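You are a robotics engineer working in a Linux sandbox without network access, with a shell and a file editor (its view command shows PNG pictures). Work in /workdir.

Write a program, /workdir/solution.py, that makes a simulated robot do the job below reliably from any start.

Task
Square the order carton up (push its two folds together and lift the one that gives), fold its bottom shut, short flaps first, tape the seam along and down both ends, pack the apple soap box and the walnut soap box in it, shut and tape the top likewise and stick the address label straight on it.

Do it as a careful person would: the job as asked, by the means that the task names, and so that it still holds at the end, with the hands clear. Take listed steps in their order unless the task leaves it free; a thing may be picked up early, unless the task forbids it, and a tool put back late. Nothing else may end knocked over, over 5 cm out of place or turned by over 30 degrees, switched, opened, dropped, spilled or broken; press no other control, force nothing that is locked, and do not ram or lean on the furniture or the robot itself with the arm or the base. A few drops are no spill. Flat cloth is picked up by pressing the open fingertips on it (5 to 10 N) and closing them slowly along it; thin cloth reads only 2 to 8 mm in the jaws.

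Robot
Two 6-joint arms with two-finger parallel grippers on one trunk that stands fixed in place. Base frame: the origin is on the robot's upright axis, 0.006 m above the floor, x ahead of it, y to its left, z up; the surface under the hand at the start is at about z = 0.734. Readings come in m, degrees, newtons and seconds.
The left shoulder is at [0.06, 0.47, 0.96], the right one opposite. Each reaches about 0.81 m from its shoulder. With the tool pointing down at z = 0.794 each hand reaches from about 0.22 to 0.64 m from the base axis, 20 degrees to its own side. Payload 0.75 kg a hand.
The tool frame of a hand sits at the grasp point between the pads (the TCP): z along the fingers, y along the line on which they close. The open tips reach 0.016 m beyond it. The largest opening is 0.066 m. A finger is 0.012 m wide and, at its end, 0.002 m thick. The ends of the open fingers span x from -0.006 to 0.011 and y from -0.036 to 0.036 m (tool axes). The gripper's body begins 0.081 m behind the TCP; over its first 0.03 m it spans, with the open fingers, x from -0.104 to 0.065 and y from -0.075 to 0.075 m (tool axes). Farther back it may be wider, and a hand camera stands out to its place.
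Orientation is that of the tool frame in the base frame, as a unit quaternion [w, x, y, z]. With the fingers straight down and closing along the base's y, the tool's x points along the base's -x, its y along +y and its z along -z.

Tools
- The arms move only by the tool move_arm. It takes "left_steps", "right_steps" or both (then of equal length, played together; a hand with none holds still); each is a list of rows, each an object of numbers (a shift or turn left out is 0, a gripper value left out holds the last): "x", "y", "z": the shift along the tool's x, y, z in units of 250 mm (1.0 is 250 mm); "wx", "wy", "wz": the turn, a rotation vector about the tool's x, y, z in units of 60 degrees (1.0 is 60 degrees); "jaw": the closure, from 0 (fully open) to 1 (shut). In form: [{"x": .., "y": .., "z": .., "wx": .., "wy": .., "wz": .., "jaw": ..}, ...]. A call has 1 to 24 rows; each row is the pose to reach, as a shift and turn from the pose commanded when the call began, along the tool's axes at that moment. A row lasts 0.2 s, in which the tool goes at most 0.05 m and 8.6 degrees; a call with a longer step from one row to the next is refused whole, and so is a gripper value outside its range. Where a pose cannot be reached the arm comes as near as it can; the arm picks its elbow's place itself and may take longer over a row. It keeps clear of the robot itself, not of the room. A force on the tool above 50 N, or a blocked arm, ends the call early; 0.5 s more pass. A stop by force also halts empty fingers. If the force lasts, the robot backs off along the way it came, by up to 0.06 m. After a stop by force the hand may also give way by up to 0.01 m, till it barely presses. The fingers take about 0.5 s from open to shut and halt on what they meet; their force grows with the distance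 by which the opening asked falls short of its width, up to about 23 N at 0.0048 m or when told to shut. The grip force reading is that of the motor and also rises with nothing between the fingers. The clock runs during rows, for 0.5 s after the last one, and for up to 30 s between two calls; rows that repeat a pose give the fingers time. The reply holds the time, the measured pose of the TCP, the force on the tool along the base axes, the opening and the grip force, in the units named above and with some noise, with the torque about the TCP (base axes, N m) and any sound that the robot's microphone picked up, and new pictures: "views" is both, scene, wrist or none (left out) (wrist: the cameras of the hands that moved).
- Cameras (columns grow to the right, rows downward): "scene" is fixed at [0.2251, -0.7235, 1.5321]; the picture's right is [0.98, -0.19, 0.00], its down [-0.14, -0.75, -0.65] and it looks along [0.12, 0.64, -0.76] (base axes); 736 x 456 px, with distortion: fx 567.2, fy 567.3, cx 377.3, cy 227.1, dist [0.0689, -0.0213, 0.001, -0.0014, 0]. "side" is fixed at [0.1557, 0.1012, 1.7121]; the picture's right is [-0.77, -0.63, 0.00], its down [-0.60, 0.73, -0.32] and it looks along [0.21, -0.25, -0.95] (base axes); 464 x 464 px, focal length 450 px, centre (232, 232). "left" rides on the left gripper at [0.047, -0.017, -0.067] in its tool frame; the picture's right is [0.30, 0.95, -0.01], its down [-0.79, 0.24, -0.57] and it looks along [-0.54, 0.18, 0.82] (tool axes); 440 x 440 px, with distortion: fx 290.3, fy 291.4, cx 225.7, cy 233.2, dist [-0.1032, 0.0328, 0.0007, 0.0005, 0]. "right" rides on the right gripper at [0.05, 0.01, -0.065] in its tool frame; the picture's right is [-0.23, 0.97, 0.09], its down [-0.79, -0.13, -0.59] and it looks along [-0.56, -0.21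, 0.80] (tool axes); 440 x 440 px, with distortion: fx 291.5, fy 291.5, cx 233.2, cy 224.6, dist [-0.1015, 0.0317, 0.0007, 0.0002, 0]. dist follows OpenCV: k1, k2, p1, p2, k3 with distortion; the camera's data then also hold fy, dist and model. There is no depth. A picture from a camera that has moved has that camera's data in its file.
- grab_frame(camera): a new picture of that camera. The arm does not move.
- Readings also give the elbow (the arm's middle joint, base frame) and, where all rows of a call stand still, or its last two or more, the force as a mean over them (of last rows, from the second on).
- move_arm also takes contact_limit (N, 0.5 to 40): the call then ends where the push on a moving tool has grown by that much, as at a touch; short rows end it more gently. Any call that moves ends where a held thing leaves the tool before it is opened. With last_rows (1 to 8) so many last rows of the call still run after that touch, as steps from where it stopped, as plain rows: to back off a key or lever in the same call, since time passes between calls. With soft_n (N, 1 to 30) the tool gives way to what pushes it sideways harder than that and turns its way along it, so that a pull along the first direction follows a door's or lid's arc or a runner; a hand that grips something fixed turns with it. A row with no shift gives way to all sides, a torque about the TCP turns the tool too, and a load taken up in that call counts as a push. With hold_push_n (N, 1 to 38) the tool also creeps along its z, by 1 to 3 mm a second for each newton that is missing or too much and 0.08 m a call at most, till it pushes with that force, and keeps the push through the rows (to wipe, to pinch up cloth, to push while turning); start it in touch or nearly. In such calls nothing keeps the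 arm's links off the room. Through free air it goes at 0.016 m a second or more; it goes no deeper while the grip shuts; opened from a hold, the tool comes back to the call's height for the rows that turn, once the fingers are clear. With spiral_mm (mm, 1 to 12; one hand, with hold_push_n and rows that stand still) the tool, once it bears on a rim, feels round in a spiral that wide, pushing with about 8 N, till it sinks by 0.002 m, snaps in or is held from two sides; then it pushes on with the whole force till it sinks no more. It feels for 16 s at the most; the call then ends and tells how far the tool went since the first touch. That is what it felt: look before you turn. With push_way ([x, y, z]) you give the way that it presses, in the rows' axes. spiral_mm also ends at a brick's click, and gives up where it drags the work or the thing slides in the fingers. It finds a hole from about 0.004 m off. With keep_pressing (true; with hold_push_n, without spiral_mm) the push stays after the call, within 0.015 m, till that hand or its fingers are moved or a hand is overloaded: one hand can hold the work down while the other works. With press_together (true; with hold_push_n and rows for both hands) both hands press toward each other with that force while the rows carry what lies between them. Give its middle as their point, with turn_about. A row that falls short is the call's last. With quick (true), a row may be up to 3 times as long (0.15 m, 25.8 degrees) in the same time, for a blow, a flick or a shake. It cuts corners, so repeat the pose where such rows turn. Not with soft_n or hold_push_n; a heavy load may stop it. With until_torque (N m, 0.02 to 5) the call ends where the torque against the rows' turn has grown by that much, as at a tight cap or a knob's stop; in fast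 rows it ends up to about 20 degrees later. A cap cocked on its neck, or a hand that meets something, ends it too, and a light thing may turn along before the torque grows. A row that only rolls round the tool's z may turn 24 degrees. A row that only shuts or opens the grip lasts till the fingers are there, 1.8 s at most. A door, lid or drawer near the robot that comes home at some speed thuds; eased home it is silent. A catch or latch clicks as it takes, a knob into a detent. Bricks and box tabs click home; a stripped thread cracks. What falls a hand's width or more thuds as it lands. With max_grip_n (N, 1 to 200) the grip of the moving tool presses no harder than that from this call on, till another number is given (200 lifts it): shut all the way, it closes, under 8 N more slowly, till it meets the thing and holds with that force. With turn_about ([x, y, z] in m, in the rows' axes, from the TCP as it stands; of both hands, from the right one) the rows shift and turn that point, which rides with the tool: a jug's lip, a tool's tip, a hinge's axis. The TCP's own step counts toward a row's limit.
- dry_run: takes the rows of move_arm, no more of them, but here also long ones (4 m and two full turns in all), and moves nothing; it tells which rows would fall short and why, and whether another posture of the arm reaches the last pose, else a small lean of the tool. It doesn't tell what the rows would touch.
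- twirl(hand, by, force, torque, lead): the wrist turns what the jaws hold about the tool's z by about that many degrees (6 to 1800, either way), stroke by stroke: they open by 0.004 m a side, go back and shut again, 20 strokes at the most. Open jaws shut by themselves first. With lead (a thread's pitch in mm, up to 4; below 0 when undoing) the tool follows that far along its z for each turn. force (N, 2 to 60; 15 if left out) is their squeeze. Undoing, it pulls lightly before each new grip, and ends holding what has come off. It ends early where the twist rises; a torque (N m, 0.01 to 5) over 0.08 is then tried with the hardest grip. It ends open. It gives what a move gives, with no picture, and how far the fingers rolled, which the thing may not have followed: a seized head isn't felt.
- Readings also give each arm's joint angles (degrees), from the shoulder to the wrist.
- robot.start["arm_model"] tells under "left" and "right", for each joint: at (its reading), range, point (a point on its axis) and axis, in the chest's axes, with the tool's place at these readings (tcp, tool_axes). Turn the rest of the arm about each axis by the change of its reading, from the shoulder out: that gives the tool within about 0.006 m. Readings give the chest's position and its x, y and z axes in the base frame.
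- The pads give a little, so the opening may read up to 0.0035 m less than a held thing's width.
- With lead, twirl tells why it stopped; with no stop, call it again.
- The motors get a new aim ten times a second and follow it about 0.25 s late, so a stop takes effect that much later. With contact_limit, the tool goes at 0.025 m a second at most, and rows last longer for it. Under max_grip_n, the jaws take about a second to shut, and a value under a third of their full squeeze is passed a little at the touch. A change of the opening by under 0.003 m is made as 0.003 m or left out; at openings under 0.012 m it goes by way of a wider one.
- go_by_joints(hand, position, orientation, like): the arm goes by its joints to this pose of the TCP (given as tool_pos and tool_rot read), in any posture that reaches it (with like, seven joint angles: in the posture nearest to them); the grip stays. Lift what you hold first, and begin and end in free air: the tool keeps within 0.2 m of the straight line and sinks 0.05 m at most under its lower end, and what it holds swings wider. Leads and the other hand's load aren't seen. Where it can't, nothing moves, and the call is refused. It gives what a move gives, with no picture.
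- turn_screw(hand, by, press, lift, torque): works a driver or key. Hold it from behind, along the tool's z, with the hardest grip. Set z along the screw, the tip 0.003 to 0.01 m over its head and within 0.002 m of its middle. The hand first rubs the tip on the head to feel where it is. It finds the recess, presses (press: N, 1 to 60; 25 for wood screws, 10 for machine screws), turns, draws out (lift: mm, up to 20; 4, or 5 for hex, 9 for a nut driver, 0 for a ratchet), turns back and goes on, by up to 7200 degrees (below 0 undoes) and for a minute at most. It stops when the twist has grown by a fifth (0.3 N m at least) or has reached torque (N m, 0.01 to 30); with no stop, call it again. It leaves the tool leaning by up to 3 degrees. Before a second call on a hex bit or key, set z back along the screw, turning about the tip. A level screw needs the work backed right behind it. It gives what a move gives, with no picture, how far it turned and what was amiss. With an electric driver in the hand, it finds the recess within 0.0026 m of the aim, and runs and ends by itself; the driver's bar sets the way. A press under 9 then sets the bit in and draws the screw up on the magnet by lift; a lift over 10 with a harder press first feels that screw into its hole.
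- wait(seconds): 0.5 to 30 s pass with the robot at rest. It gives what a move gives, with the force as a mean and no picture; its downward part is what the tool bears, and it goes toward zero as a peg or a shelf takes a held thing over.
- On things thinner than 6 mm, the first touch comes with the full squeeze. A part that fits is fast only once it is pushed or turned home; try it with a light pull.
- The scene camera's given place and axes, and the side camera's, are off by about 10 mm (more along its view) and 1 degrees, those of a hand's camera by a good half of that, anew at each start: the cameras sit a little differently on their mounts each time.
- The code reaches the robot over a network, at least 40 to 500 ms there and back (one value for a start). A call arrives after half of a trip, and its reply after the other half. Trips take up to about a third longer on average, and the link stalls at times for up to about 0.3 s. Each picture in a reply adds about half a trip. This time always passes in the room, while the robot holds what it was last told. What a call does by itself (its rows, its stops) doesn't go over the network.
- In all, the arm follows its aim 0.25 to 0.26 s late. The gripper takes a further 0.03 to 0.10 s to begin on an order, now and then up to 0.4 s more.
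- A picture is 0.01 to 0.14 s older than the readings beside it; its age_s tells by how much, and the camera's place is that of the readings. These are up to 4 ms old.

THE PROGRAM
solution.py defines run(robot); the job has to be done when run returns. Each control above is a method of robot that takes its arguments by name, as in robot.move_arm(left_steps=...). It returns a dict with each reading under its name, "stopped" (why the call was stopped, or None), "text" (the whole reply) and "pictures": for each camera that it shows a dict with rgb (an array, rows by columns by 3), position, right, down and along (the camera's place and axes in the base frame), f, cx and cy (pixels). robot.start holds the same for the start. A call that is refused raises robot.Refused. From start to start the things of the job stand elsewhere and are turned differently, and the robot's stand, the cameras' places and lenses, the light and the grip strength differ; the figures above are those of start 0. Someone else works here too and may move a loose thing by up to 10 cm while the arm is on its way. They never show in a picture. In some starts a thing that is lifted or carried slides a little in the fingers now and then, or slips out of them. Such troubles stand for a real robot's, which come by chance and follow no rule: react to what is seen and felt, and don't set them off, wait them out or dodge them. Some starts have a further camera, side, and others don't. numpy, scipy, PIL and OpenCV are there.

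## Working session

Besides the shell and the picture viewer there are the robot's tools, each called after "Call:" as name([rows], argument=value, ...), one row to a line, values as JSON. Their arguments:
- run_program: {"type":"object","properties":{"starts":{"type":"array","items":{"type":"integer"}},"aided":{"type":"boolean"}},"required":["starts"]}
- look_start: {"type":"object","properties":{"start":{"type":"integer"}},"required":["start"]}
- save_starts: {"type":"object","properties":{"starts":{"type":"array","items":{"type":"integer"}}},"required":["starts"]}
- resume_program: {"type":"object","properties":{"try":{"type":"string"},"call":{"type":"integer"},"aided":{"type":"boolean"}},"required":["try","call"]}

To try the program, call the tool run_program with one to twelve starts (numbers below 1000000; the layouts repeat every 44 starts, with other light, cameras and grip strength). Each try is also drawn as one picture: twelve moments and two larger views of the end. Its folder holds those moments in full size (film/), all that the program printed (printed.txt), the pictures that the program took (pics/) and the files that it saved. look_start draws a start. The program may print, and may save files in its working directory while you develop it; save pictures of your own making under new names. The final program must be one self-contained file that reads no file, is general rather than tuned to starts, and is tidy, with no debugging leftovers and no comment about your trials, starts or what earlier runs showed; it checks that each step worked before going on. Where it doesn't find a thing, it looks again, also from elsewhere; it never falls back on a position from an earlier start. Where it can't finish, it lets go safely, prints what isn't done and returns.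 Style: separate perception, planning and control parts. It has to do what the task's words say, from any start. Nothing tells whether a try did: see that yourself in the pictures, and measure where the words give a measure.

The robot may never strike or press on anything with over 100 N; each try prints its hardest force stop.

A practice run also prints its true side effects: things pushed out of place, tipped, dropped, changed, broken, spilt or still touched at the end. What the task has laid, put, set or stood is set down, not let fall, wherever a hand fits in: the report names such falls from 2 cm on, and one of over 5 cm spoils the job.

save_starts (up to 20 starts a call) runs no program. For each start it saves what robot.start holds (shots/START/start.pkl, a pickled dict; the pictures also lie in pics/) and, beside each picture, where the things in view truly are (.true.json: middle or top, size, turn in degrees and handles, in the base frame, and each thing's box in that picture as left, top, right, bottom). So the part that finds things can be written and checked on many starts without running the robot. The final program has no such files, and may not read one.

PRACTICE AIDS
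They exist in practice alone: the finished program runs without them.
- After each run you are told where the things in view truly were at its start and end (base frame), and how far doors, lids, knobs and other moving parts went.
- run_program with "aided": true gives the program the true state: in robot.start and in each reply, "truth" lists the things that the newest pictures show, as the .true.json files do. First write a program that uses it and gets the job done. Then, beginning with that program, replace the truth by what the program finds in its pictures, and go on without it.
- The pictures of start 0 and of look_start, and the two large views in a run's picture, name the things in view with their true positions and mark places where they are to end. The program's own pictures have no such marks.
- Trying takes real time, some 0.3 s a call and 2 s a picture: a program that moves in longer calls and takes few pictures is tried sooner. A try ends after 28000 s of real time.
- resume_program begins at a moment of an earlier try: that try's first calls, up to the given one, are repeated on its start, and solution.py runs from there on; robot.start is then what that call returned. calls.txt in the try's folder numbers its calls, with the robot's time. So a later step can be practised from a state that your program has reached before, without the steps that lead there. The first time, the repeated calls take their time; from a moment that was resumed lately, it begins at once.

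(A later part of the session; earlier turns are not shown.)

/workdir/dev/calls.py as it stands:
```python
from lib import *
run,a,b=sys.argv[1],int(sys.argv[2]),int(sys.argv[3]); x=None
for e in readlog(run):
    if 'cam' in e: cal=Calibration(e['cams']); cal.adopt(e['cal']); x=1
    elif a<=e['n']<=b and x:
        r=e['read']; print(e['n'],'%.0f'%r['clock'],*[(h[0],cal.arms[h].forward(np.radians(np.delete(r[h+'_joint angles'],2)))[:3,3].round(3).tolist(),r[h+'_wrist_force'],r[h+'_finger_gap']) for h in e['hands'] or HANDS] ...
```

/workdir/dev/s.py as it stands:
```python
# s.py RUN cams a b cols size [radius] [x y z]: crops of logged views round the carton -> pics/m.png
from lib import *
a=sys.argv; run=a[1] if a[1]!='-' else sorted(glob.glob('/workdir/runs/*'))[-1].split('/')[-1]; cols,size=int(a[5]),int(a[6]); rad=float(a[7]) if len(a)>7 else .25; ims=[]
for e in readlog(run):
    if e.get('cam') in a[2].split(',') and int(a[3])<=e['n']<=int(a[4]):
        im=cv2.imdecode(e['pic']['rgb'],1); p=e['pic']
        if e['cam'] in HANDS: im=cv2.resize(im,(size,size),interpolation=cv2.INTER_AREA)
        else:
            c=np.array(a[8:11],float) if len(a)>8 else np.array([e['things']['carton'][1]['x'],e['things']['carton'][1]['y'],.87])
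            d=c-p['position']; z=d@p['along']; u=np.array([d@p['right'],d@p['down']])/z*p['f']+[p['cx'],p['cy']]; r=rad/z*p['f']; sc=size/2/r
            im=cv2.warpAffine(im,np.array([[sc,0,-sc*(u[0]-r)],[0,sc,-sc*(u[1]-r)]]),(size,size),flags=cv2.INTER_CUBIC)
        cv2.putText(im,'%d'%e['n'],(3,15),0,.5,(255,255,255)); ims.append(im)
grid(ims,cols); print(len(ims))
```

Call:
run_program(starts=[1,2,4,7,10,11], aided=true)

```text
start 1: the program ran to its end; ended at 809 s after 410 calls; force stops 0; side effects: order box back bottom is still touched; order box front bottom is still touched; order gun is still touched; picture: runs/082_start1/film.png
truly, at the start (base frame, m): order carton middle [0.388, -0.271, 0.732], turned -81.0 degrees; apple soap box middle [0.37, -0.017, 0.745], turned 113.0 degrees; order carton inside top [0.344, -0.278, 0.809], turned -81.0 degrees; walnut soap box middle [0.532, 0.147, 0.745], turned -14.0 degrees; address label middle [0.585, -0.018, 0.805], turned -75.0 degrees; order carton left wall middle [0.383, -0.237, 0.739], turned to 2.0 degrees (shut 90.0, open 0.0); order carton left top flap middle [0.467, -0.224, 0.739], turned to 0.0 degrees (shut 90.0, open 0.0); order carton front top flap middle [0.476, -0.258, 0.732], turned to 0.0 degrees (shut 90.0, open 0.0); order carton left bottom flap middle [0.299, -0.249, 0.739], turned to 0.0 degrees (shut 90.0, open 0.0); order carton back wall middle [0.411, -0.419, 0.741], turned to 178.0 degrees (shut 90.0, open 0.0); order carton front bottom flap middle [0.301, -0.285, 0.732], turned to 0.0 degrees (shut 90.0, open 0.0); order carton back top flap middle [0.499, -0.406, 0.741], turned to 0.0 degrees (shut 90.0, open 0.0); order carton back bottom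 flap middle [0.323, -0.433, 0.741], turned to 0.0 degrees (shut 90.0, open 0.0); order carton right wall middle [0.416, -0.454, 0.735], turned to 2.0 degrees (shut 90.0, open 0.0); order carton right top flap middle [0.5, -0.442, 0.735], turned to -0.0 degrees (shut 90.0, open 0.0); label feeder middle [0.61, -0.011, 0.768], turned -75.0 degrees
truly, at the end (base frame, m): order carton middle [0.367, -0.136, 0.857], turned -39.0 degrees; apple soap box middle [0.365, 0.307, 0.745], turned 113.0 degrees; order carton inside top [0.415, -0.076, 0.901], turned -39.0 degrees; walnut soap box middle [0.563, 0.231, 0.745], turned 31.0 degrees; address label middle [0.585, -0.018, 0.806], turned -75.0 degrees; order carton left bottom flap middle [0.359, -0.033, 0.901], turned to 93.4 degrees (shut 90.0, open 0.0); red tape gun middle [0.522, -0.162, 1.061], turned 119.0 degrees; order carton left wall middle [0.331, -0.008, 0.857], turned to 87.4 degrees (shut 90.0, open 0.0); order carton front bottom flap middle [0.391, -0.106, 0.907], turned to 90.4 degrees (shut 90.0, open 0.0); order carton back bottom flap middle [0.445, -0.05, 0.907], turned to 90.4 degrees (shut 90.0, open 0.0); order carton back wall middle [0.469, -0.02, 0.857], turned to 92.6 degrees (shut 90.0, open 0.0); order carton right bottom flap middle [0.476, -0.123, 0.901], turned to 93.1 degrees (shut 90.0, open 0.0); order carton front top flap middle [0.368, -0.135, 0.768], turned to 1.6 degrees (shut 90.0, open 0.0); order carton right wall middle [0.505, -0.148, 0.857], turned to 87.4 degrees (shut 90.0, open 0.0); order carton right top flap middle [0.505, -0.148, 0.772], turned to -0.0 degrees (shut 90.0, open 0.0); label feeder middle [0.61, -0.011, 0.768], turned -75.0 degrees
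truly, parts that move: order carton left wall turns from 90 (shut) to 0 (open) degrees: 2 at the start, 2 to 135 on the way, 87.4 at the end; order carton left top flap turns from 90 (shut) to 0 (open) degrees: 0 at the start, 0 to 0 on the way, -0 at the end; order carton front top flap turns from 90 (shut) to 0 (open) degrees: 0 at the start, -2.2 to 1.6 on the way, 1.6 at the end; order carton left bottom flap turns from 90 (shut) to 0 (open) degrees: 0 at the start, 0 to 155.8 on the way, 93.4 at the end; order carton back wall turns from 90 (shut) to 0 (open) degrees: 178 at the start, 45 to 178 on the way, 92.6 at the end; order carton front bottom flap turns from 90 (shut) to 0 (open) degrees: 0 at the start, 0 to 90.4 on the way, 90.4 at the end; order carton back top flap turns from 90 (shut) to 0 (open) degrees: 0 at the start, -0.6 to 3.4 on the way, -0.2 at the end; order carton back bottom flap turns from 90 (shut) to 0 (open) degrees: 0 at the start, 0 to 90.5 on the way, 90.4 at the end
step 5 Trouble("the tape doesn't run off in one piece")
step 5 Trouble("the tape doesn't run off in one piece")
FAILED in step 5 Trouble("the tape doesn't run off in one piece")
clock 809 calls 410 cpu 74

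start 2: the program ran to its end; ended at 1176 s after 677 calls; force stops 0; side effects: none; picture: runs/082_start2/film.png
truly, at the start (base frame, m): order carton middle [0.387, -0.109, 0.741], turned -83.0 degrees; apple soap box middle [0.309, 0.267, 0.754], turned -171.0 degrees; order carton inside top [0.343, -0.114, 0.817], turned -83.0 degrees; walnut soap box middle [0.249, 0.131, 0.754], turned 173.0 degrees; address label middle [0.539, 0.149, 0.814], turned -124.0 degrees; order carton left bottom flap middle [0.298, -0.085, 0.747], turned to 0.0 degrees (shut 90.0, open 0.0); order carton front bottom flap middle [0.299, -0.12, 0.741], turned to 0.0 degrees (shut 90.0, open 0.0); order carton left wall middle [0.383, -0.074, 0.747], turned to 2.0 degrees (shut 90.0, open 0.0); order carton back bottom flap middle [0.318, -0.269, 0.75], turned to 0.0 degrees (shut 90.0, open 0.0); label feeder middle [0.56, 0.135, 0.776], turned -124.0 degrees; order carton back wall middle [0.406, -0.257, 0.75], turned to 178.0 degrees (shut 90.0, open 0.0); order carton left top flap middle [0.467, -0.063, 0.747], turned to 0.0 degrees (shut 90.0, open 0.0); order carton right bottom flap middle [0.326, -0.303, 0.743], turned to -0.0 degrees (shut 90.0, open 0.0); order carton front top flap middle [0.475, -0.097, 0.741], turned to 0.0 degrees (shut 90.0, open 0.0); order carton right wall middle [0.411, -0.292, 0.743], turned to 2.0 degrees (shut 90.0, open 0.0); order carton back top flap middle [0.494, -0.246, 0.75], turned to 0.0 degrees (shut 90.0, open 0.0)
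truly, at the end (base frame, m): order carton middle [0.443, -0.012, 0.791], turned -42.0 degrees; address label middle [0.388, -0.065, 0.844], turned -131.0 degrees; red tape gun middle [0.413, -0.48, 0.768], turned -33.0 degrees
truly, parts that move: order carton left bottom flap turns from 90 (shut) to 0 (open) degrees: 0 at the start, 0 to 156.2 on the way, 89.9 at the end; order carton front bottom flap turns from 90 (shut) to 0 (open) degrees: 0 at the start, 0 to 90.8 on the way, 90 at the end; order carton left wall turns from 90 (shut) to 0 (open) degrees: 2 at the start, 2 to 135 on the way, 89.8 at the end; order carton back bottom flap turns from 90 (shut) to 0 (open) degrees: 0 at the start, 0 to 90.8 on the way, 90.2 at the end; order carton back wall turns from 90 (shut) to 0 (open) degrees: 178 at the start, 45 to 178 on the way, 90.2 at the end; order carton left top flap turns from 90 (shut) to 0 (open) degrees: 0 at the start, 0 to 143.5 on the way, 92.7 at the end; order carton right bottom flap turns from 90 (shut) to 0 (open) degrees: -0 at the start, -0 to 156.9 on the way, 89.9 at the end; order carton front top flap turns from 90 (shut) to 0 (open) degrees: 0 at the start, -1.8 to 90.5 on the way, 90.4 at the end
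clock 1176 calls 677 cpu 113

start 4: the program ran to its end; ended at 1270 s after 720 calls; force stops 0; side effects: none; picture: runs/082_start4/film.png
truly, at the start (base frame, m): order carton middle [0.444, -0.098, 0.743], turned -96.0 degrees; apple soap box middle [0.364, 0.225, 0.756], turned -89.0 degrees; order carton inside top [0.399, -0.094, 0.82], turned -96.0 degrees; walnut soap box middle [0.363, 0.118, 0.756], turned -19.0 degrees; address label middle [0.542, 0.126, 0.816], turned -69.0 degrees; order carton front bottom flap middle [0.355, -0.089, 0.743], turned to 0.0 degrees (shut 90.0, open 0.0); order carton back bottom flap middle [0.34, -0.238, 0.752], turned to 0.0 degrees (shut 90.0, open 0.0); order carton back wall middle [0.428, -0.247, 0.752], turned to 178.0 degrees (shut 90.0, open 0.0); order carton left bottom flap middle [0.363, -0.054, 0.75], turned to 0.0 degrees (shut 90.0, open 0.0); order carton left wall middle [0.448, -0.063, 0.75], turned to 2.0 degrees (shut 90.0, open 0.0); order carton right bottom flap middle [0.34, -0.273, 0.746], turned to -0.0 degrees (shut 90.0, open 0.0); order carton right wall middle [0.424, -0.282, 0.746], turned to 2.0 degrees (shut 90.0, open 0.0); order carton front top flap middle [0.532, -0.108, 0.743], turned to 0.0 degrees (shut 90.0, open 0.0); order carton back top flap middle [0.516, -0.257, 0.752], turned to 0.0 degrees (shut 90.0, open 0.0); order carton left top flap middle [0.532, -0.072, 0.75], turned to 0.0 degrees (shut 90.0, open 0.0); order carton right top flap middle [0.509, -0.291, 0.746], turned to -0.0 degrees (shut 90.0, open 0.0)
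truly, at the end (base frame, m): order carton middle [0.448, -0.017, 0.794], turned -42.0 degrees; address label middle [0.395, -0.076, 0.846], turned -133.0 degrees; red tape gun middle [0.5, -0.521, 0.77], turned -4.0 degrees
truly, parts that move: order carton front bottom flap turns from 90 (shut) to 0 (open) degrees: 0 at the start, 0 to 90.4 on the way, 90 at the end; order carton back bottom flap turns from 90 (shut) to 0 (open) degrees: 0 at the start, 0 to 90.4 on the way, 90 at the end; order carton back wall turns from 90 (shut) to 0 (open) degrees: 178 at the start, 45 to 178 on the way, 92.6 at the end; order carton left bottom flap turns from 90 (shut) to 0 (open) degrees: 0 at the start, 0 to 155.7 on the way, 89.7 at the end; order carton left wall turns from 90 (shut) to 0 (open) degrees: 2 at the start, 2 to 135 on the way, 87.4 at the end; order carton right bottom flap turns from 90 (shut) to 0 (open) degrees: -0 at the start, -0 to 156.4 on the way, 89.7 at the end; order carton right wall turns from 90 (shut) to 0 (open) degrees: 2 at the start, 2 to 135 on the way, 87.4 at the end; order carton front top flap turns from 90 (shut) to 0 (open) degrees: 0 at the start, -2.7 to 90.4 on the way, 90.4 at the end
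clock 1270 calls 720 cpu 155

start 7: the program ran to its end; ended at 1188 s after 704 calls; force stops 3, the hardest at 66 N; side effects: order gun is still touched; picture: runs/082_start7/film.png
truly, at the start (base frame, m): order carton middle [0.35, -0.126, 0.75], turned -96.0 degrees; apple soap box middle [0.344, 0.073, 0.763], turned 140.0 degrees; order carton inside top [0.306, -0.121, 0.826], turned -96.0 degrees; walnut soap box middle [0.335, 0.181, 0.763], turned 104.0 degrees; address label middle [0.511, 0.066, 0.823], turned -55.0 degrees; order carton left wall middle [0.354, -0.091, 0.756], turned to 2.0 degrees (shut 90.0, open 0.0); order carton left bottom flap middle [0.269, -0.082, 0.756], turned to 0.0 degrees (shut 90.0, open 0.0); order carton front bottom flap middle [0.262, -0.116, 0.75], turned to 0.0 degrees (shut 90.0, open 0.0); order carton left top flap middle [0.438, -0.1, 0.756], turned to 0.0 degrees (shut 90.0, open 0.0); order carton front top flap middle [0.438, -0.135, 0.75], turned to 0.0 degrees (shut 90.0, open 0.0); order carton back wall middle [0.334, -0.275, 0.759], turned to 178.0 degrees (shut 90.0, open 0.0); label feeder middle [0.532, 0.081, 0.785], turned -55.0 degrees; order carton back bottom flap middle [0.246, -0.265, 0.759], turned to 0.0 degrees (shut 90.0, open 0.0); order carton back top flap middle [0.422, -0.284, 0.759], turned to 0.0 degrees (shut 90.0, open 0.0); order carton right wall middle [0.33, -0.31, 0.752], turned to 2.0 degrees (shut 90.0, open 0.0); order carton right bottom flap middle [0.246, -0.3, 0.752], turned to -0.0 degrees (shut 90.0, open 0.0)
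truly, at the end (base frame, m): order carton middle [0.45, -0.055, 0.8], turned -48.0 degrees; apple soap box middle [0.434, -0.114, 0.77], turned -140.0 degrees; order carton inside top [0.393, -0.106, 0.756], turned -48.0 degrees; walnut soap box middle [0.39, -0.068, 0.77], turned 41.0 degrees; address label middle [0.511, 0.066, 0.823], turned -55.0 degrees; red tape gun middle [0.531, -0.261, 0.947], turned 37.0 degrees; order carton right top flap middle [0.442, -0.165, 0.845], turned to 93.2 degrees (shut 90.0, open 0.0); order carton right wall middle [0.469, -0.193, 0.8], turned to 87.5 degrees (shut 90.0, open 0.0); order carton back top flap middle [0.362, -0.142, 0.875], turned to 51.9 degrees (shut 90.0, open 0.0); order carton front top flap middle [0.427, -0.075, 0.874], turned to 52.1 degrees (shut 90.0, open 0.0); order carton back wall middle [0.339, -0.162, 0.8], turned to 92.5 degrees (shut 90.0, open 0.0); order carton left top flap middle [0.347, -0.053, 0.845], turned to 92.7 degrees (shut 90.0, open 0.0); carton leaflet middle [0.757, -0.135, 0.881], turned -90.0 degrees; order carton left wall middle [0.32, -0.025, 0.8], turned to 87.5 degrees (shut 90.0, open 0.0); label feeder middle [0.532, 0.081, 0.785], turned -55.0 degrees
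truly, parts that move: order carton left wall turns from 90 (shut) to 0 (open) degrees: 2 at the start, 2 to 135 on the way, 87.5 at the end; order carton left bottom flap turns from 90 (shut) to 0 (open) degrees: 0 at the start, 0 to 155.8 on the way, 89.8 at the end; order carton front bottom flap turns from 90 (shut) to 0 (open) degrees: 0 at the start, 0 to 90.4 on the way, 90.1 at the end; order carton left top flap turns from 90 (shut) to 0 (open) degrees: 0 at the start, 0 to 155.9 on the way, 92.7 at the end; order carton front top flap turns from 90 (shut) to 0 (open) degrees: 0 at the start, -0.2 to 90.4 on the way, 52.1 at the end; order carton back wall turns from 90 (shut) to 0 (open) degrees: 178 at the start, 45 to 178 on the way, 92.5 at the end; order carton back bottom flap turns from 90 (shut) to 0 (open) degrees: 0 at the start, 0 to 90.4 on the way, 90.2 at the end; order carton back top flap turns from 90 (shut) to 0 (open) degrees: 0 at the start, -0.8 to 90.4 on the way, 51.9 at the end
step 5 Trouble("the tape doesn't run off in one piece")
step 11 Trouble('stopped in row 9 (left hand): the force on the tool passed its limit at 56 N (the readings 
step 11 Trouble('stopped in row 4 (left hand): the force on the tool passed its limit at 50 N (the readings 
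FAILED in step 11 Trouble('stopped in row 3 (left hand): the force on the tool passed its limit at 66 N (the readings are from after the stop); the commanded pose is no
clock 1188 calls 704 cpu 193

start 10: the program ran to its end; ended at 1203 s after 706 calls; force stops 0; side effects: none; picture: runs/082_start10/film.png
truly, at the start (base frame, m): order carton middle [0.397, -0.128, 0.745], turned -81.0 degrees; apple soap box middle [0.311, 0.205, 0.758], turned 55.0 degrees; order carton inside top [0.352, -0.135, 0.822], turned -81.0 degrees; walnut soap box middle [0.279, 0.048, 0.758], turned -10.0 degrees; address label middle [0.508, 0.094, 0.819], turned -114.0 degrees; order carton left bottom flap middle [0.307, -0.106, 0.752], turned to 0.0 degrees (shut 90.0, open 0.0); order carton front bottom flap middle [0.309, -0.141, 0.745], turned to 0.0 degrees (shut 90.0, open 0.0); order carton left wall middle [0.391, -0.093, 0.752], turned to 2.0 degrees (shut 90.0, open 0.0); order carton back bottom flap middle [0.332, -0.29, 0.754], turned to 0.0 degrees (shut 90.0, open 0.0); label feeder middle [0.532, 0.084, 0.781], turned -114.0 degrees; order carton back wall middle [0.419, -0.276, 0.754], turned to 178.0 degrees (shut 90.0, open 0.0); order carton right bottom flap middle [0.341, -0.324, 0.748], turned to -0.0 degrees (shut 90.0, open 0.0); order carton left top flap middle [0.475, -0.08, 0.752], turned to 0.0 degrees (shut 90.0, open 0.0); order carton front top flap middle [0.484, -0.114, 0.745], turned to 0.0 degrees (shut 90.0, open 0.0); order carton right wall middle [0.425, -0.311, 0.748], turned to 2.0 degrees (shut 90.0, open 0.0); order carton back top flap middle [0.507, -0.263, 0.754], turned to 0.0 degrees (shut 90.0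, open 0.0)
truly, at the end (base frame, m): order carton middle [0.453, -0.029, 0.796], turned -45.0 degrees; address label middle [0.395, -0.081, 0.848], turned -136.0 degrees; red tape gun middle [0.428, -0.482, 0.772], turned 31.0 degrees
truly, parts that move: order carton left bottom flap turns from 90 (shut) to 0 (open) degrees: 0 at the start, 0 to 155.7 on the way, 89.9 at the end; order carton front bottom flap turns from 90 (shut) to 0 (open) degrees: 0 at the start, 0 to 90.5 on the way, 90.2 at the end; order carton left wall turns from 90 (shut) to 0 (open) degrees: 2 at the start, 2 to 135 on the way, 88.2 at the end; order carton back bottom flap turns from 90 (shut) to 0 (open) degrees: 0 at the start, 0 to 90.5 on the way, 90.2 at the end; order carton back wall turns from 90 (shut) to 0 (open) degrees: 178 at the start, 45 to 178 on the way, 91.8 at the end; order carton right bottom flap turns from 90 (shut) to 0 (open) degrees: -0 at the start, -0 to 156.4 on the way, 89.9 at the end; order carton left top flap turns from 90 (shut) to 0 (open) degrees: 0 at the start, 0 to 155.6 on the way, 92.4 at the end; order carton front top flap turns from 90 (shut) to 0 (open) degrees: 0 at the start, 0 to 90.4 on the way, 90.3 at the end
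clock 1203 calls 706 cpu 130

start 11: the program ran to its end; ended at 1292 s after 771 calls; force stops 0; side effects: none; picture: runs/082_start11/film.png
truly, at the start (base frame, m): order carton middle [0.363, -0.004, 0.738], turned -84.0 degrees; apple soap box middle [0.301, 0.303, 0.751], turned -150.0 degrees; order carton inside top [0.319, -0.009, 0.814], turned -84.0 degrees; walnut soap box middle [0.36, 0.153, 0.751], turned -86.0 degrees; address label middle [0.46, 0.245, 0.811], turned -86.0 degrees; label feeder middle [0.486, 0.247, 0.773], turned -86.0 degrees; order carton left bottom flap middle [0.275, 0.022, 0.744], turned to 0.0 degrees (shut 90.0, open 0.0); order carton front bottom flap middle [0.275, -0.013, 0.738], turned to 0.0 degrees (shut 90.0, open 0.0); order carton left wall middle [0.36, 0.031, 0.744], turned to 2.0 degrees (shut 90.0, open 0.0); order carton back bottom flap middle [0.289, -0.162, 0.747], turned to 0.0 degrees (shut 90.0, open 0.0); order carton back wall middle [0.378, -0.154, 0.747], turned to 178.0 degrees (shut 90.0, open 0.0); order carton right bottom flap middle [0.297, -0.197, 0.74], turned to -0.0 degrees (shut 90.0, open 0.0); order carton left top flap middle [0.444, 0.039, 0.744], turned to 0.0 degrees (shut 90.0, open 0.0); order carton right wall middle [0.381, -0.189, 0.74], turned to 2.0 degrees (shut 90.0, open 0.0); order carton front top flap middle [0.452, 0.004, 0.738], turned to 0.0 degrees (shut 90.0, open 0.0); order carton back top flap middle [0.466, -0.145, 0.747], turned to 0.0 degrees (shut 90.0, open 0.0)
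truly, at the end (base frame, m): order carton middle [0.434, -0.015, 0.788], turned -41.0 degrees; address label middle [0.379, -0.07, 0.84], turned -133.0 degrees; red tape gun middle [0.406, -0.409, 0.765], turned -24.0 degrees; label feeder middle [0.486, 0.247, 0.773], turned -85.0 degrees
truly, parts that move: order carton left bottom flap turns from 90 (shut) to 0 (open) degrees: 0 at the start, 0 to 155.6 on the way, 90 at the end; order carton front bottom flap turns from 90 (shut) to 0 (open) degrees: 0 at the start, 0 to 90.7 on the way, 90 at the end; order carton left wall turns from 90 (shut) to 0 (open) degrees: 2 at the start, 2 to 135 on the way, 89.5 at the end; order carton back bottom flap turns from 90 (shut) to 0 (open) degrees: 0 at the start, 0 to 90.6 on the way, 90.2 at the end; order carton back wall turns from 90 (shut) to 0 (open) degrees: 178 at the start, 45 to 178 on the way, 90.5 at the end; order carton right bottom flap turns from 90 (shut) to 0 (open) degrees: -0 at the start, -0 to 156.3 on the way, 89.9 at the end; order carton left top flap turns from 90 (shut) to 0 (open) degrees: 0 at the start, 0 to 155.7 on the way, 95 at the end; order carton right wall turns from 90 (shut) to 0 (open) degrees: 2 at the start, 2 to 135 on the way, 89.5 at the end
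step 5 Trouble("the tape gun doesn't sit right in the hand")
step 5 Trouble("the tape gun doesn't sit right in the hand")
clock 1292 calls 771 cpu 139
```

```bash
cd /workdir; for s in 1 7 2 4 10 11; do echo "== $s"; grep -E "roller|^[0-9]+ [0-9]+s !|TROUBLE|held|true middle" runs/082_start$s/dbg.txt | cut -c1-170 | head -$([ $s = 1 -o $s = 7 ] && echo 60 || echo 14); done
```

```text
== 1
262 530s held -0.036 0.028 56.049 [array([ 0.61, 24.  ]), array([ 0.59, 68.  ]), array([0., 0.])] 0.0
262 530s   true middle [3. 5. 1.]
277 560s   roller 1 [-82.  18.  -3.] behind -0.009 pull 1.2
277 560s TROUBLE Trouble("the tape doesn't run off in one piece") ['shut', 'tape', 'roll']
280 560s !  rip
282 565s !  rip
322 648s held -0.036 0.027 55.614 [array([ 0.58, 59.  ]), array([ 0.59, 67.  ]), array([0., 0.])] 0.125
322 648s   true middle [ 3.  6. -0.]
341 683s   roller 1 [-82.  19.  -4.] behind -0.01 pull 1.2
341 683s TROUBLE Trouble("the tape doesn't run off in one piece") ['shut', 'tape', 'roll']
345 686s !  rip
346 688s !  rip
391 775s held -0.034 0.027 56.544 [array([ 0.63, 73.  ]), array([ 0.58, 64.  ]), array([0., 0.])] 0.1498
391 775s   true middle [ 4.  6. -1.]
410 809s   roller 1 [-82.  20.  -3.] behind -0.009 pull 1.2
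== 7
309 515s held -0.04 0.03 42.006 [array([  0.6, 102. ]), array([ 0.74, 76.  ]), array([ 0.73, 11.  ])] 1.0
309 515s   true middle [ 3. -4. -5.]
328 536s !  rip
329 543s   roller 1 [-81.  16.  -3.] behind -0.011 pull 1.2
330 543s !  rip, rip, rip
330 547s   roller 2 [-14.  18.   2.] behind -0.007 pull 1.2
339 559s !  rip
340 560s !  rip
341 564s !  rip, rip, rip, rip
342 572s   roller 3 [135.  -6.   2.] behind -0.005 pull 1.2
343 576s   roller 4 [105. -47.   3.] behind 0.005 pull 1.2
344 577s   roller 4 [104. -47.   3.] behind 0.005 pull 1.725
344 577s TROUBLE Trouble("the tape doesn't run off in one piece") ['shut', 'tape', 'roll']
348 579s !  snap
388 656s held -0.04 0.032 42.397 [array([ 0.44, 96.  ]), array([ 0.73, 75.  ]), array([ 0.85, 13.  ])] 1.0
388 656s   true middle [ 0. -3. -3.]
409 687s !  rip, rip
410 694s   roller 1 [-82.  15.  -3.] behind -0.01 pull 1.2
411 694s !  rip, rip, rip
411 698s   roller 2 [-15.  16.   2.] behind -0.005 pull 1.2
421 710s !  rip, rip, rip, rip
422 719s   roller 3 [132.  -9.   3.] behind -0.006 pull 1.2
423 719s !  rip, rip
423 723s   roller 4 [127. -52.   6.] behind 0.0 pull 1.2
424 723s !  snap
688 1169s held -0.039 0.03 42.13 [array([0., 0.]), array([ 0.74, 68.  ]), array([0.65, 8.  ])] 1.0
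688 1169s   true middle [ 3. -4. -4.]
695 1179s ! stopped in row 9 (left hand): the force on the tool passed its limit at 56 N (the readings are from after the stop); the commanded pose is now the measured on
695 1181s TROUBLE Trouble('stopped in row 9 (left hand): the force on the tool passed its limit at 56 N (the readings are from after the stop); the commanded pose is now 
699 1183s ! stopped in row 4 (left hand): the force on the tool passed its limit at 50 N (the readings are from after the stop); the commanded pose is now the measured on
699 1184s TROUBLE Trouble('stopped in row 4 (left hand): the force on the tool passed its limit at 50 N (the readings are from after the stop); the commanded pose is now 
704 1187s ! stopped in row 3 (left hand): the force on the tool passed its limit at 66 N (the readings are from after the stop); the commanded pose is now the measured on
== 2
286 496s held -0.036 0.03 42.657 [array([ 0.7, 62. ]), array([ 0.86, 21.  ]), array([0., 0.])] 1.0
286 496s   true middle [ 2. -2. -0.]
301 516s !  rip, rip
302 522s   roller 1 [-84.  17.  -3.] behind -0.008 pull 1.2
303 522s !  rip, rip, rip
303 526s   roller 2 [-20.  20.   2.] behind -0.0 pull 1.2
313 540s !  rip, rip, rip, rip
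314 549s   roller 3 [132.  -6.   2.] behind -0.003 pull 1.2
315 549s !  rip
315 554s   roller 4 [124. -47.   2.] behind 0.005 pull 1.2
316 554s   roller 4 [124. -46.   1.] behind 0.006 pull 1.701
317 555s   roller 4 [124. -51.   2.] behind 0.001 pull 2.268
318 555s !  snap
547 942s held -0.036 0.029 42.361 [array([ 0.77, 37.  ]), array([ 0.89, 19.  ]), array([0., 0.])] 1.0
== 4
242 426s ! stopped in row 6 (left hand): the held thing left the tool; the commanded pose is now the measured one 
342 587s held -0.039 0.028 55.758 [array([ 0.79, 44.  ]), array([ 0.57, 85.  ]), array([0., 0.])] 0.8296
342 587s   true middle [-1.  6. -3.]
360 608s !  rip
361 615s   roller 1 [-83.  17.  -2.] behind -0.009 pull 1.2
362 615s !  rip, rip, rip
362 619s   roller 2 [-17.  20.   2.] behind -0.003 pull 1.2
366 619s !  rip
373 633s !  rip, rip, rip
374 639s !  rip
374 642s   roller 3 [132.  -4.  -1.] behind -0.002 pull 1.2
375 642s !  rip
375 646s   roller 4 [124. -47.   2.] behind 0.005 pull 1.2
376 646s !  snap
== 10
303 514s held -0.036 0.029 42.163 [array([ 0.76, 40.  ]), array([ 0.72, 89.  ]), array([0.51, 3.  ])] 0.8857
303 514s   true middle [ 2.  1. -2.]
321 534s !  rip, rip, rip
322 540s   roller 1 [-82.  19.  -4.] behind -0.009 pull 1.2
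323 540s !  rip, rip, rip
323 544s   roller 2 [-17.  20.  -1.] behind -0.003 pull 1.2
334 560s !  rip, rip, rip
335 565s !  rip
335 569s   roller 3 [135.  -9.   1.] behind -0.007 pull 1.2
336 569s !  rip, rip
336 573s   roller 4 [134. -55.   5.] behind -0.003 pull 1.2
337 573s !  snap
591 985s held -0.036 0.031 42.27 [array([ 0.67, 47.  ]), array([ 0.73, 18.  ]), array([0.04, 5.  ])] 0.891
591 985s   true middle [ 0.  1. -2.]
== 11
265 462s held -0.04 0.03 42.225 [array([0.27, 1.  ]), array([ 0.31, 76.  ]), array([0.65, 7.  ])] 0.6
265 462s   true middle [-1. -1.  1.]
269 464s held -0.038 0.03 42.305 [array([0.65, 9.  ]), array([ 0.31, 74.  ]), array([0.63, 7.  ])] 0.6
269 464s   true middle [-0. -1.  1.]
273 466s held -0.037 0.03 42.563 [array([ 0.8, 18. ]), array([ 0.28, 73.  ]), array([0.56, 7.  ])] 0.6
273 466s   true middle [ 1. -1.  1.]
273 466s TROUBLE Trouble("the tape gun doesn't sit right in the hand") ['shut', 'tape', 'measure_gun']
321 535s held -0.038 0.03 41.149 [array([ 0.6, 33. ]), array([ 0.37, 75.  ]), array([0.74, 7.  ])] 0.636
321 535s   true middle [ 1. -0.  2.]
325 538s held -0.037 0.029 42.162 [array([ 0.74, 22.  ]), array([ 0.31, 76.  ]), array([0.92, 6.  ])] 0.636
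325 538s   true middle [ 1. -0.  1.]
329 540s held -0.037 0.031 40.533 [array([ 0.65, 24.  ]), array([ 0.39, 75.  ]), array([0.29, 7.  ])] 0.6
329 540s   true middle [ 1. -0.  2.]
329 540s TROUBLE Trouble("the tape gun doesn't sit right in the hand") ['shut', 'tape', 'measure_gun']
```

```bash
cd /workdir && cat src/66_skills2.py | sed -n 1,200p
```

```text
def wall_for(hand, carton, walls):
    """Of two opposite walls, the one on this hand's side."""
    return max(walls, key=lambda wall: carton.walls()[wall, 1, 1] * Arm(hand).sign)


def handling(carton, styles, goal, turn=0, height=0.0, higher=0.0):
    """The open fingertips squeeze the end walls and bring the carton to the goal: along the table, or else lifted to a
    height and turned over about the line between them.

    A hand's style is the slant of the line through its two fingertips, and its tilt about that line at the start and
    at the end; tilted by more than some 15 degrees, fingertips still push, but don't grip.
    Phases: squeeze; lift; turn; set down; off.
    """
    slack = 0.0
    if isinstance(carton, LyingCarton):  # the squeeze brings leaning walls upright
        slack, carton = 0.8 * WIDTH * abs(cos(carton.corner)), carton.changed(corner=90)
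    middle, place, axis, solids, grips = carton.middle[:3, 3], goal.middle[:3, 3], seam_of(carton)[1], carton.solids(), []
    wanted = (0.1 + goal.table - np.array([middle[2], place[2]])).clip(0, (0.018, 0.012) if turn else (0.027, 0))
    for hand, (slant, *tilts) in styles.items():  # off the middle of the wall, where the hand would be too near the table
        raised = (wanted + (0, higher * (1 - 0.5 * abs(sin(slant))))) @ [UP, UP @ rotation(axis, turn)]
        wall = shifted(carton.walls()[wall_for(hand, carton, SHORT)], raised)
        grips.append((wall @ pose(-0.004 * Y, spin(1, np.radians(slant)) @ axes(Y, X)), tilts))
    swivel = azimuth(seam_of(goal)[1]) - azimuth(axis)

    def key(part, above=0.0, clear=0.0, high=0.0):
        turned_over = about(middle, UP, part * swivel) @ about(middle, axis, part * turn)
        lift = carton.table + max(above - solids.at(turned_over).corners()[..., 2].min(), high - middle[2])
        moved, T = shifted(turned_over, part * (place - middle) * [1, 1, 0] + lift * UP), []
        for grip, tilts in grips:
            tilt = np.interp(part, (0, 1), tilts)
            T.append(moved @ backed(backed(grip, clear + 0.007 * abs(sin(tilt))) @ pose(R=spin(1, np.radians(tilt))), TIP))
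        return dict(T=T, force=[(moved @ grip)[:3, 2] * (0 if clear else 12 if turn else 9) for grip, _ in grips], work=solids.at(moved))

    cost = goal.cost + height + 10 * higher + sum((first ** 2 + last ** 2) / 3000 + 0.3 * abs(sin(slant)) for slant, first, last in styles.values())
    motion = Motion(styles, gap=0.056 if turn else OPEN, **key(0, clear=0.025 + slack), cost=cost)
    motion.to(**key(0, clear=0.003), step=0.01).to(**key(0), rows=6).to(rows=2).then()
    above = 0.025 * bool(turn)
    motion.to(**key(0, above), step=0.005).then()
    for part in np.linspace(0, 1, abs(turn) // 20 + 3):
        motion.to(**key(part, above, high=height), step=0.01, turn=4 if turn else 2.5)
    motion.then().to(**key(1, above), step=0.01).to(**key(1, 0.001), step=0.004).then()
    return motion.to(**key(1, clear=0.002), rows=6).to(**key(1, clear=0.025), step=0.012)


LIFTING = dict(make=handling, styles=list(product((0, 40, 140, 180, 220, 320), (-9, 9), (-9, 9))), height=(0.15, 0.21))
STANDING_UP = dict(LIFTING, turn=[90], higher=(0, 0.028))
PUSHING = dict(make=handling, styles=[(slant, way * first, way * last) for slant, way in product(np.add.outer((0, 180), spread(30, 15)).flat, (1, -1))
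                                      for first, last in product((12, 33, 52), repeat=2)])


def folding(carton, styles, flaps, hard=1.0):
    """A hand lays its outer pad on a flap and folds it in. The other one does the same with the opposite flap, or else
    backs that wall up with its shut fingers.

    The short flaps are pressed far into the carton, so that they spring back to level. A hand's style is its roll, and
    its lean outward and along the crease. Phases: down; begin to fold; fold; ease off.
    """
    short, gap = flaps[0] in SHORT, 0.034

    def key(angle, part=1.0, clear=0.0, above=0.0):
        T, forces, gaps = [], [], []
        bend = max(angle, min(*carton.flaps[list(flaps)], 85))
        lever = np.interp(bend, (100, 140), (0.05, 0.037)) if short else 0.054
        for hand, (roll, lean, sideways) in styles.items():
            wall = wall_for(hand, carton, SHORT if short else LONG)
            crease, inward, _, hinge = carton.hinges()[wall, :3].T
            onto, along = cos(bend) * inward - sin(bend) * UP, sin(bend) * inward + cos(bend) * UP
            force = part * hard * (0.2 if short else 0.36) / lever * (onto - 0.45 * cos(bend) * along * (len(flaps) == 1))
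            if wall in flaps:
                spot, lean = hinge + lever * along - (0.003 + clear) * onto, np.interp(bend, (100, 140), (lean, 2))
            else:
                spot, force = hinge + (0.012 if carton.flaps[wall] < 10 else -0.02) * UP - (0.006 + clear) * inward, max(force @ inward, 0) * inward
            R = rotation(np.cross(UP, crease) * np.sign(crease @ Y) * -Arm(hand).sign, sideways) @ axes(leaning(-inward, lean), roll * inward)
            gaps.append(gap * (wall in flaps))
            T.append(tool_at(spot + above * UP, R, -roll * gaps[-1] / 2))
            forces.append(force)
        return dict(T=T, force=forces, gap=gaps, work=carton.folded(flaps, bend).solids())

    motion = Motion(styles, **key(0, 0, 0.012, 0.05), cost=sum(0.01 * (lean + abs(sideways)) for _, lean, sideways in styles.values()))
    motion.to(**key(0, 0, 0.012), step=0.012).then().to(**key(0, 0), rows=3).to(**key(10), rows=5).to(**key(25), rows=3).then()
    for angle in range(30, 101 if short else 91, 10):
        motion.to(**key(angle), rows=2)
    if short:
        gap = 0.016
        for angle in (110, 125, 140, 152):
            motion.to(**key(angle), rows=3)
    motion.then()
    for angle, part in ((135, 0.6), (115, 0.3), (90, 0)) if short else ((70, 0.4), (52, 0)):
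        motion.to(**key(angle, part), rows=3)
    return motion.to(**key(angle, 0, 0.008)).by(0.055 * UP)


FOLDING = {SHORT: dict(make=folding, flaps=[SHORT], styles=list(product((1, -1), (20, 28), (0, -8, 8)))),
           **{(flap,): dict(make=folding, flaps=[(flap,)], styles=list(product((1, -1), (15, 30, 40), (0, 15, 30, 40)))) for flap in range(4)}}


def seam_of(carton):
    """The middle of the shut carton's top, and the way along its seam to the left."""
    return carton.middle[:3, 3] + (HEIGHT + CARD) / 2 * UP, carton.T[:3, 0] * np.sign(carton.T[1, 0])


def holding(carton, along, aside, lean, swing, roll):
    """The left fingertips press the carton's top down: astride the seam, or aside from it. Phases: on; off."""
    top, ahead = seam_of(carton)
    out = rotation(UP, -swing) @ ahead
    touch = tool_at(top + along * ahead + aside * np.cross(ahead, UP) + 0.007 * UP, axes(leaning(out, lean), roll * np.cross(out, UP)))
    motion = Motion("left", shifted(touch, (0.03 if aside else 0.075) * UP), 0.034 if aside else OPEN, carton.folded().solids(), cost=0.005 * lean)
    for angle in () if aside else (48, 60, 75):
        motion.to(shifted(touch, 0.058 * cos(angle) * UP), 2 * (WIDTH / 2 - 0.058 * sin(angle)), -10 * UP * (angle > 50), step=0.008, rows=3)
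    motion.to(touch, 0.034, step=0.008).to(force=-(10 if aside else 13) * UP, rows=4).then()
    return motion.to(force=0, rows=3).by(0.04 * UP, step=0.012)


HOLDING_ASTRIDE = dict(make=holding, along=[0.065], aside=[0], lean=(25, 37), swing=[0], roll=(1, -1))
HOLDING_ASIDE = dict(make=holding, along=(0, 0.03, 0.06), aside=[0.06], lean=(30, 40), swing=(70, 90, 110), roll=(1, -1))


def taking(thing, hand, grip, height, turn=0, cost=0.0):
    """The jaws may stand turned a little against the thing, which then gives way. Phases: down to it; up."""
    grasp = thing.T @ grip
    twisted = about(grasp[:3, 3], UP, turn)
    motion = Motion(hand, shifted(twisted @ grasp, min(height, 0.07) * UP), thing.gap, thing.solids()[:3], cost=cost + 0.05 * abs(turn))
    motion.grip, motion.breadth = grip, thing.breadth
    return motion.to(twisted @ grasp, step=0.012).then().by(height * UP, gap=0, step=0.008, carry=True)


def laying(thing, hand, grip):
    """Phases: down onto the table; up without it."""
    grasp = thing.T @ grip
    motion = Motion(hand, shifted(grasp, 0.05 * UP), 0, cost=thing.cost)
    motion.load[hand] = thing.solids().at(inverse(grasp)).grown(-0.008)
    return motion.to(shifted(grasp, 0.015 * UP), step=0.012).to(grasp, step=0.004).then().by(0.06 * UP, gap=thing.gap, step=0.012)


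def taking_gun(gun, lean, turn):
    return taking(gun, "right", HeldGun(lean).grip, 0.1, turn, 0.2 * abs(lean - 42))


def taping(carton, held, first, last, pull=1.2):
    """The roller starts on one end wall, goes up it, along the seam and down the other end wall, where the tape is cut.

    The handle's slope (from level and ahead) goes from first to last; pull is the force that unwinds the tape. The arm
    is so soft that the roller would leap over the edges, were it not eased off there.
    Phases: onto the wall; up it and over the edge; along a part of the seam; to its end and over the edge; down; cut; off.
    """
    (top, ahead), end, grip, solids = seam_of(carton), LENGTH / 2 + CARD, held.grip, carton.folded().solids()
    depth = 0.045 if carton.below else 0.052  # the top's tape stops short of the bottom's

    def key(along, down, facing, slope, press=0.0, drag=pull, clear=0.0):
        def direction(degrees):
            return cos(degrees) * ahead + sin(degrees) * UP

        R = axes(np.cross(UP, ahead), direction(slope + 90))
        gun = pose(top + along * ahead - down * UP + (0.0125 + clear) * direction(facing) - R @ Gun.roller, R)
        return dict(T=gun @ grip, force=drag * direction(facing - 90) - press * direction(facing), work=solids)

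    motion = Motion("right", gap=0, **key(-end, depth, 180, first, 0, 0, 0.03), cost=0.1 * (abs(first - 90) + abs(last - 28)))
    motion.load["right"] = held.solids()
    motion.to(**key(-end, depth, 180, first, 0, 0), step=0.008).to(**key(-end, depth, 180, first, 4, 0), rows=5).to(rows=2).then()
    motion.to(**key(-end, 0.012, 180, first, 4), step=0.006).to(**key(-end, 0.003, 180, first, 1.5), rows=5)
    motion.to(**key(0.005 - end, -0.002, 135, first, 0.5), rows=5).to(**key(0.008 - end, -0.002, 90, first), rows=4)
    motion.to(**key(0.022 - end, -0.001, 90, first), rows=4).then()
    motion.to(**key(0.024 - end, 0, 90, first, 5), rows=5).to(**key(-0.02, 0, 90, 85, 6), step=0.008).then()
    for part in np.arange(1, 9) / 8:
        motion.to(**key(-0.02 + part * (end + 0.005), 0, 90, 85 + part * (last - 85), 5.5 - part), rows=3)
    motion.to(**key(end, 0, 90, last, 2), rows=5).to(**key(end, 0, 60, last, 1), rows=4).to(**key(end + 0.005, 0.011, 35, last), rows=5).then()
    motion.to(**key(end, 0.008, 0, last, 0.5), rows=4).to(**key(end, 0.014, 0, last, 2), rows=4)
    motion.to(**key(end, 0.022, 0, last, 4.5), rows=4).to(**key(end, depth, 0, last, 4.5), step=0.006).then()
    for slope in (35, 42, 49, 56):
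        motion.to(**key(end, depth, 0, slope, 4.5, 0), turn=2)
    return motion.then().to(**key(end, depth, 0, 56, 0, 0, 0.022), step=0.005).by(0.06 * UP)


TAKING_GUN = dict(make=taking_gun, lean=(42, 35), turn=(0, 7, -7))
TAPING = dict(make=taping, first=(90, 84), last=(28, 34))
PACKING_GRIP = pose((-0.024, 0, 0.027), axes(leaning(X, 12), -Y))  # high and near one end, so that the hand has room in the carton
PACKING_LOAD = Soap(0, 0, 0, 0).solids().at(inverse(PACKING_GRIP))


def taking_soap(soap, end):
    return taking(soap, "left", pose(R=rotation(UP, end)) @ PACKING_GRIP, 0.05)


def packing(carton, hand, slot, side, tilt, entry):
    """The hand leans across the carton and sets the soap down beside its middle. Phases: down; out."""
    ahead = seam_of(carton)[1]
    across = np.cross(UP, ahead)

    def key(tilt, above):
        T = pose(R=rotation(across, tilt) @ axes(leaning(side * across, 30), side * np.cross(across, UP)))
        soap = PACKING_LOAD.at(T)
        low = np.r_[soap.T[0, :2, 3], soap.corners()[..., 2].min()]
        return shifted(T, carton.place + 0.031 * slot * ahead - 0.021 * side * across + (1.3 * CARD + above) * UP - low)

    way = [key(entry * -Arm(hand).sign, HEIGHT + FLAP + 0.015), key(-tilt * slot, 0.085), key(-tilt * slot, 0)]
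    motion = Motion(hand, way[0], 0, cost=0.04 * tilt + 0.005 * entry)
    motion.load[hand], motion.around = PACKING_LOAD.grown(-0.01), carton.solids().grown(-0.002)
    motion.to(way[1], step=0.012, turn=4).to(way[2], step=0.007).then()
```

View /workdir/runs/082_start1/film.png

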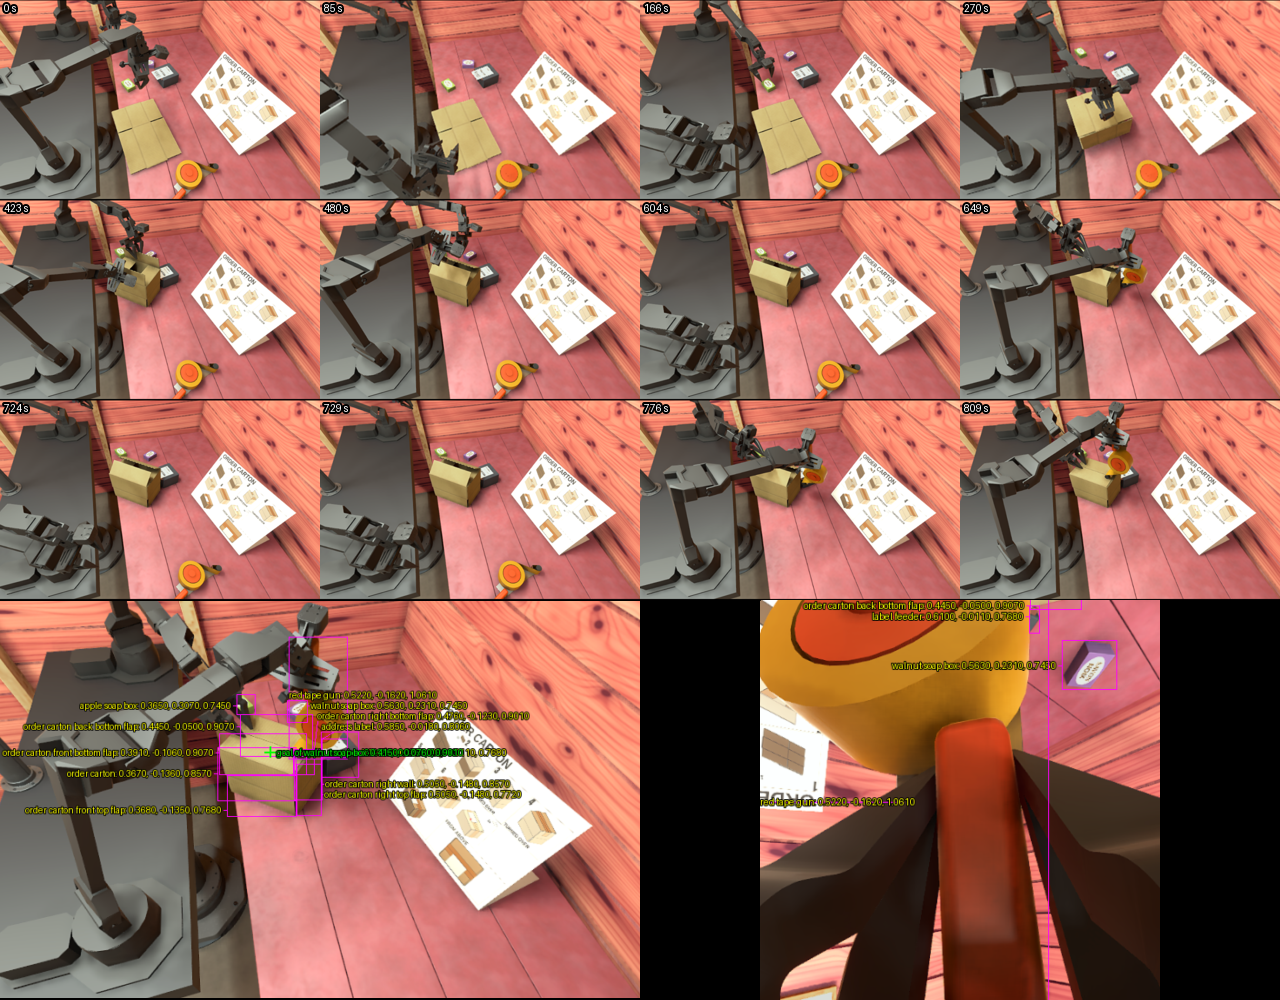

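```bash
cd /workdir && ls runs/082_start1/ | head -80 | tr '\n' ' '; ls runs/082_start1/film; grep -n "class Gun" -A48 src/40_things.py
```

```text
calls.txt ck_1.pkl ck_2.pkl ck_3.pkl ck_4.pkl ck_5.pkl ck_5r1.pkl ck_5r2.pkl ck_long5.pkl ck_sq0.pkl d042_carton.jpg d054_apple.jpg d054_feeder.jpg d054_gun.jpg d054_leaflet.jpg d054_walnut.jpg d058_walnut.jpg d062_walnut.jpg d071_walnut.jpg d075_apple.jpg d088_apple.jpg d097_carton.jpg d120_carton.jpg d126_carton.jpg d140_carton.jpg d147_carton.jpg d167_carton.jpg d174_carton.jpg d185_carton.jpg d191_carton.jpg d213_carton.jpg d219_carton.jpg d239_carton.jpg d245_gun.jpg d262_held.jpg d266_carton.jpg d272_carton.jpg d297_carton.jpg d299_walnut.jpg d301_gun.jpg d303_feeder.jpg d305_apple.jpg d309_gun.jpg d322_held.jpg d326_carton.jpg d334_carton.jpg d360_carton.jpg d362_walnut.jpg d364_gun.jpg d366_feeder.jpg d368_apple.jpg d372_gun.jpg d391_held.jpg d395_carton.jpg d403_carton.jpg dbg.txt film film.png log.pkl pics printed.txt solution.py 00_0s.png
01_85s.png
02_166s.png
03_270s.png
04_423s.png
05_480s.png
06_604s.png
07_649s.png
08_724s.png
09_729s.png
10_776s.png
11_809s.png
173:class Gun(Thing):
174-    """The tape gun, lying on its side plate. Its x runs from the handle's end to the roller."""
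175-
176-    tint = (-3, -0.7), (-0.9, 0.3), (0, 9)
177-    roll, roller = np.array([(0.0393, 0.0104, 0.029), (0.141, -0.049, 0.029)])
178-    hold, drag = (-0.05, -0.0173, 0.018), 3.0
179-    breadth, gap, squeeze, weight = 0.022, 0.05, 200, 3.5
180-    handle = Boxes.spanning((-0.152, -0.022, -0.0285, -0.0061, 0.015, 0.041))
181-    local_solids = (Boxes(pose(roll - 0.003 * UP, spin(2, np.radians([0, 60, 120]))), np.array([(0.047, 0.027, 0.025)] * 3))
182-                    + handle + Boxes.spanning((0.11, 0.152, -0.06, -0.022, 0, 0.053)))
183-    local_outline = Outline.joined([Outline.circle(roll + 0.0235 * UP, 0.0535, 40), Outline.circle(roll + 0.0245 * UP, 0.0371, 36),
184-                                    Outline.circle(roll + 0.028 * UP, 0.0138, 10), Outline.circle(roller + 0.027 * UP, 0.0125, 10),
185-                                    Outline.box(handle.half[0], 0.006).at(handle.T[0])])
186-
187-    def patches(self):
188-        """On the red handle and the red hub."""
189-        return Outline.joined([Outline.line((-0.145, -0.0175, 0.035), (-0.05, -0.0175, 0.035), 8),
190-                               Outline.circle(self.roll + 0.025 * UP, 0.022, 8)]).at(self.T).points
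191-
192-
193-class HeldGun(Gun):
194-    """The tape gun in the hand. The tool holds its handle at x, y above the side plate, leaning back by yaw."""
195-
196-    tool = np.eye(4)
197-
198-    def __init__(self, yaw):
199-        self.x, self.y, self.yaw = -0.038, 0.029, yaw
200-
201-    @property
202-    def grip(self):
203-        return pose((self.x, -0.0173, self.y), axes(leaning(-X, self.yaw), -Y))
204-
205-    @property
206-    def T(self):
207-        return self.tool @ inverse(self.grip)
```

```bash
cd /workdir && cat dev/s.sh; python dev/calls.py 082_start1 272 284 | cut -c1-220; python - <<EOF
import cv2
a=cv2.imread('runs/082_start1/film/11_809s.png'); print(a.shape)
EOF
```

```text
#!/bin/bash
cd /workdir/dev && python s.py "$@"
273 548 ('r', [0.563, -0.189, 1.038], [-8.4, -3.5, -7.1], 0.0218) 
274 550 ('r', [0.563, -0.187, 1.036], [-9.1, -5.3, -7.3], 0.0218) 
275 553 ('r', [0.534, -0.163, 1.035], [7.4, 0.1, -5.2], 0.0224) 
276 559 ('r', [0.511, -0.142, 1.105], [11.3, 5.7, 1.5], 0.0218) 
277 560 ('r', [0.508, -0.141, 1.105], [11.3, 5.4, 2.5], 0.0218) 
280 563 ('l', [0.355, -0.023, 0.924], [-2.2, 4.3, 0.5], 0.033) ('r', [0.509, -0.143, 1.106], [3.4, 3.2, -1.2], 0.0218) 
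281 565 ('l', [0.355, -0.024, 0.987], [0.6, -0.3, -4.0], 0.033) 
282 568 ('r', [0.511, -0.145, 1.16], [-10.2, -6.7, -11.7], 0.0218) 
283 574 ('l', [0.364, 0.392, 1.123], [3.7, -0.5, 1.5], 0.033) 
284 576 ('l', [0.241, 0.473, 1.002], [1.7, 0.0, 1.5], 0.033) 
(400, 640, 3)
```

```bash
cd /workdir && dev/s.sh 082_start1 scene,side 277 280 2 600 0.17 0.5 -0.15 0.93
```

```text
2
```

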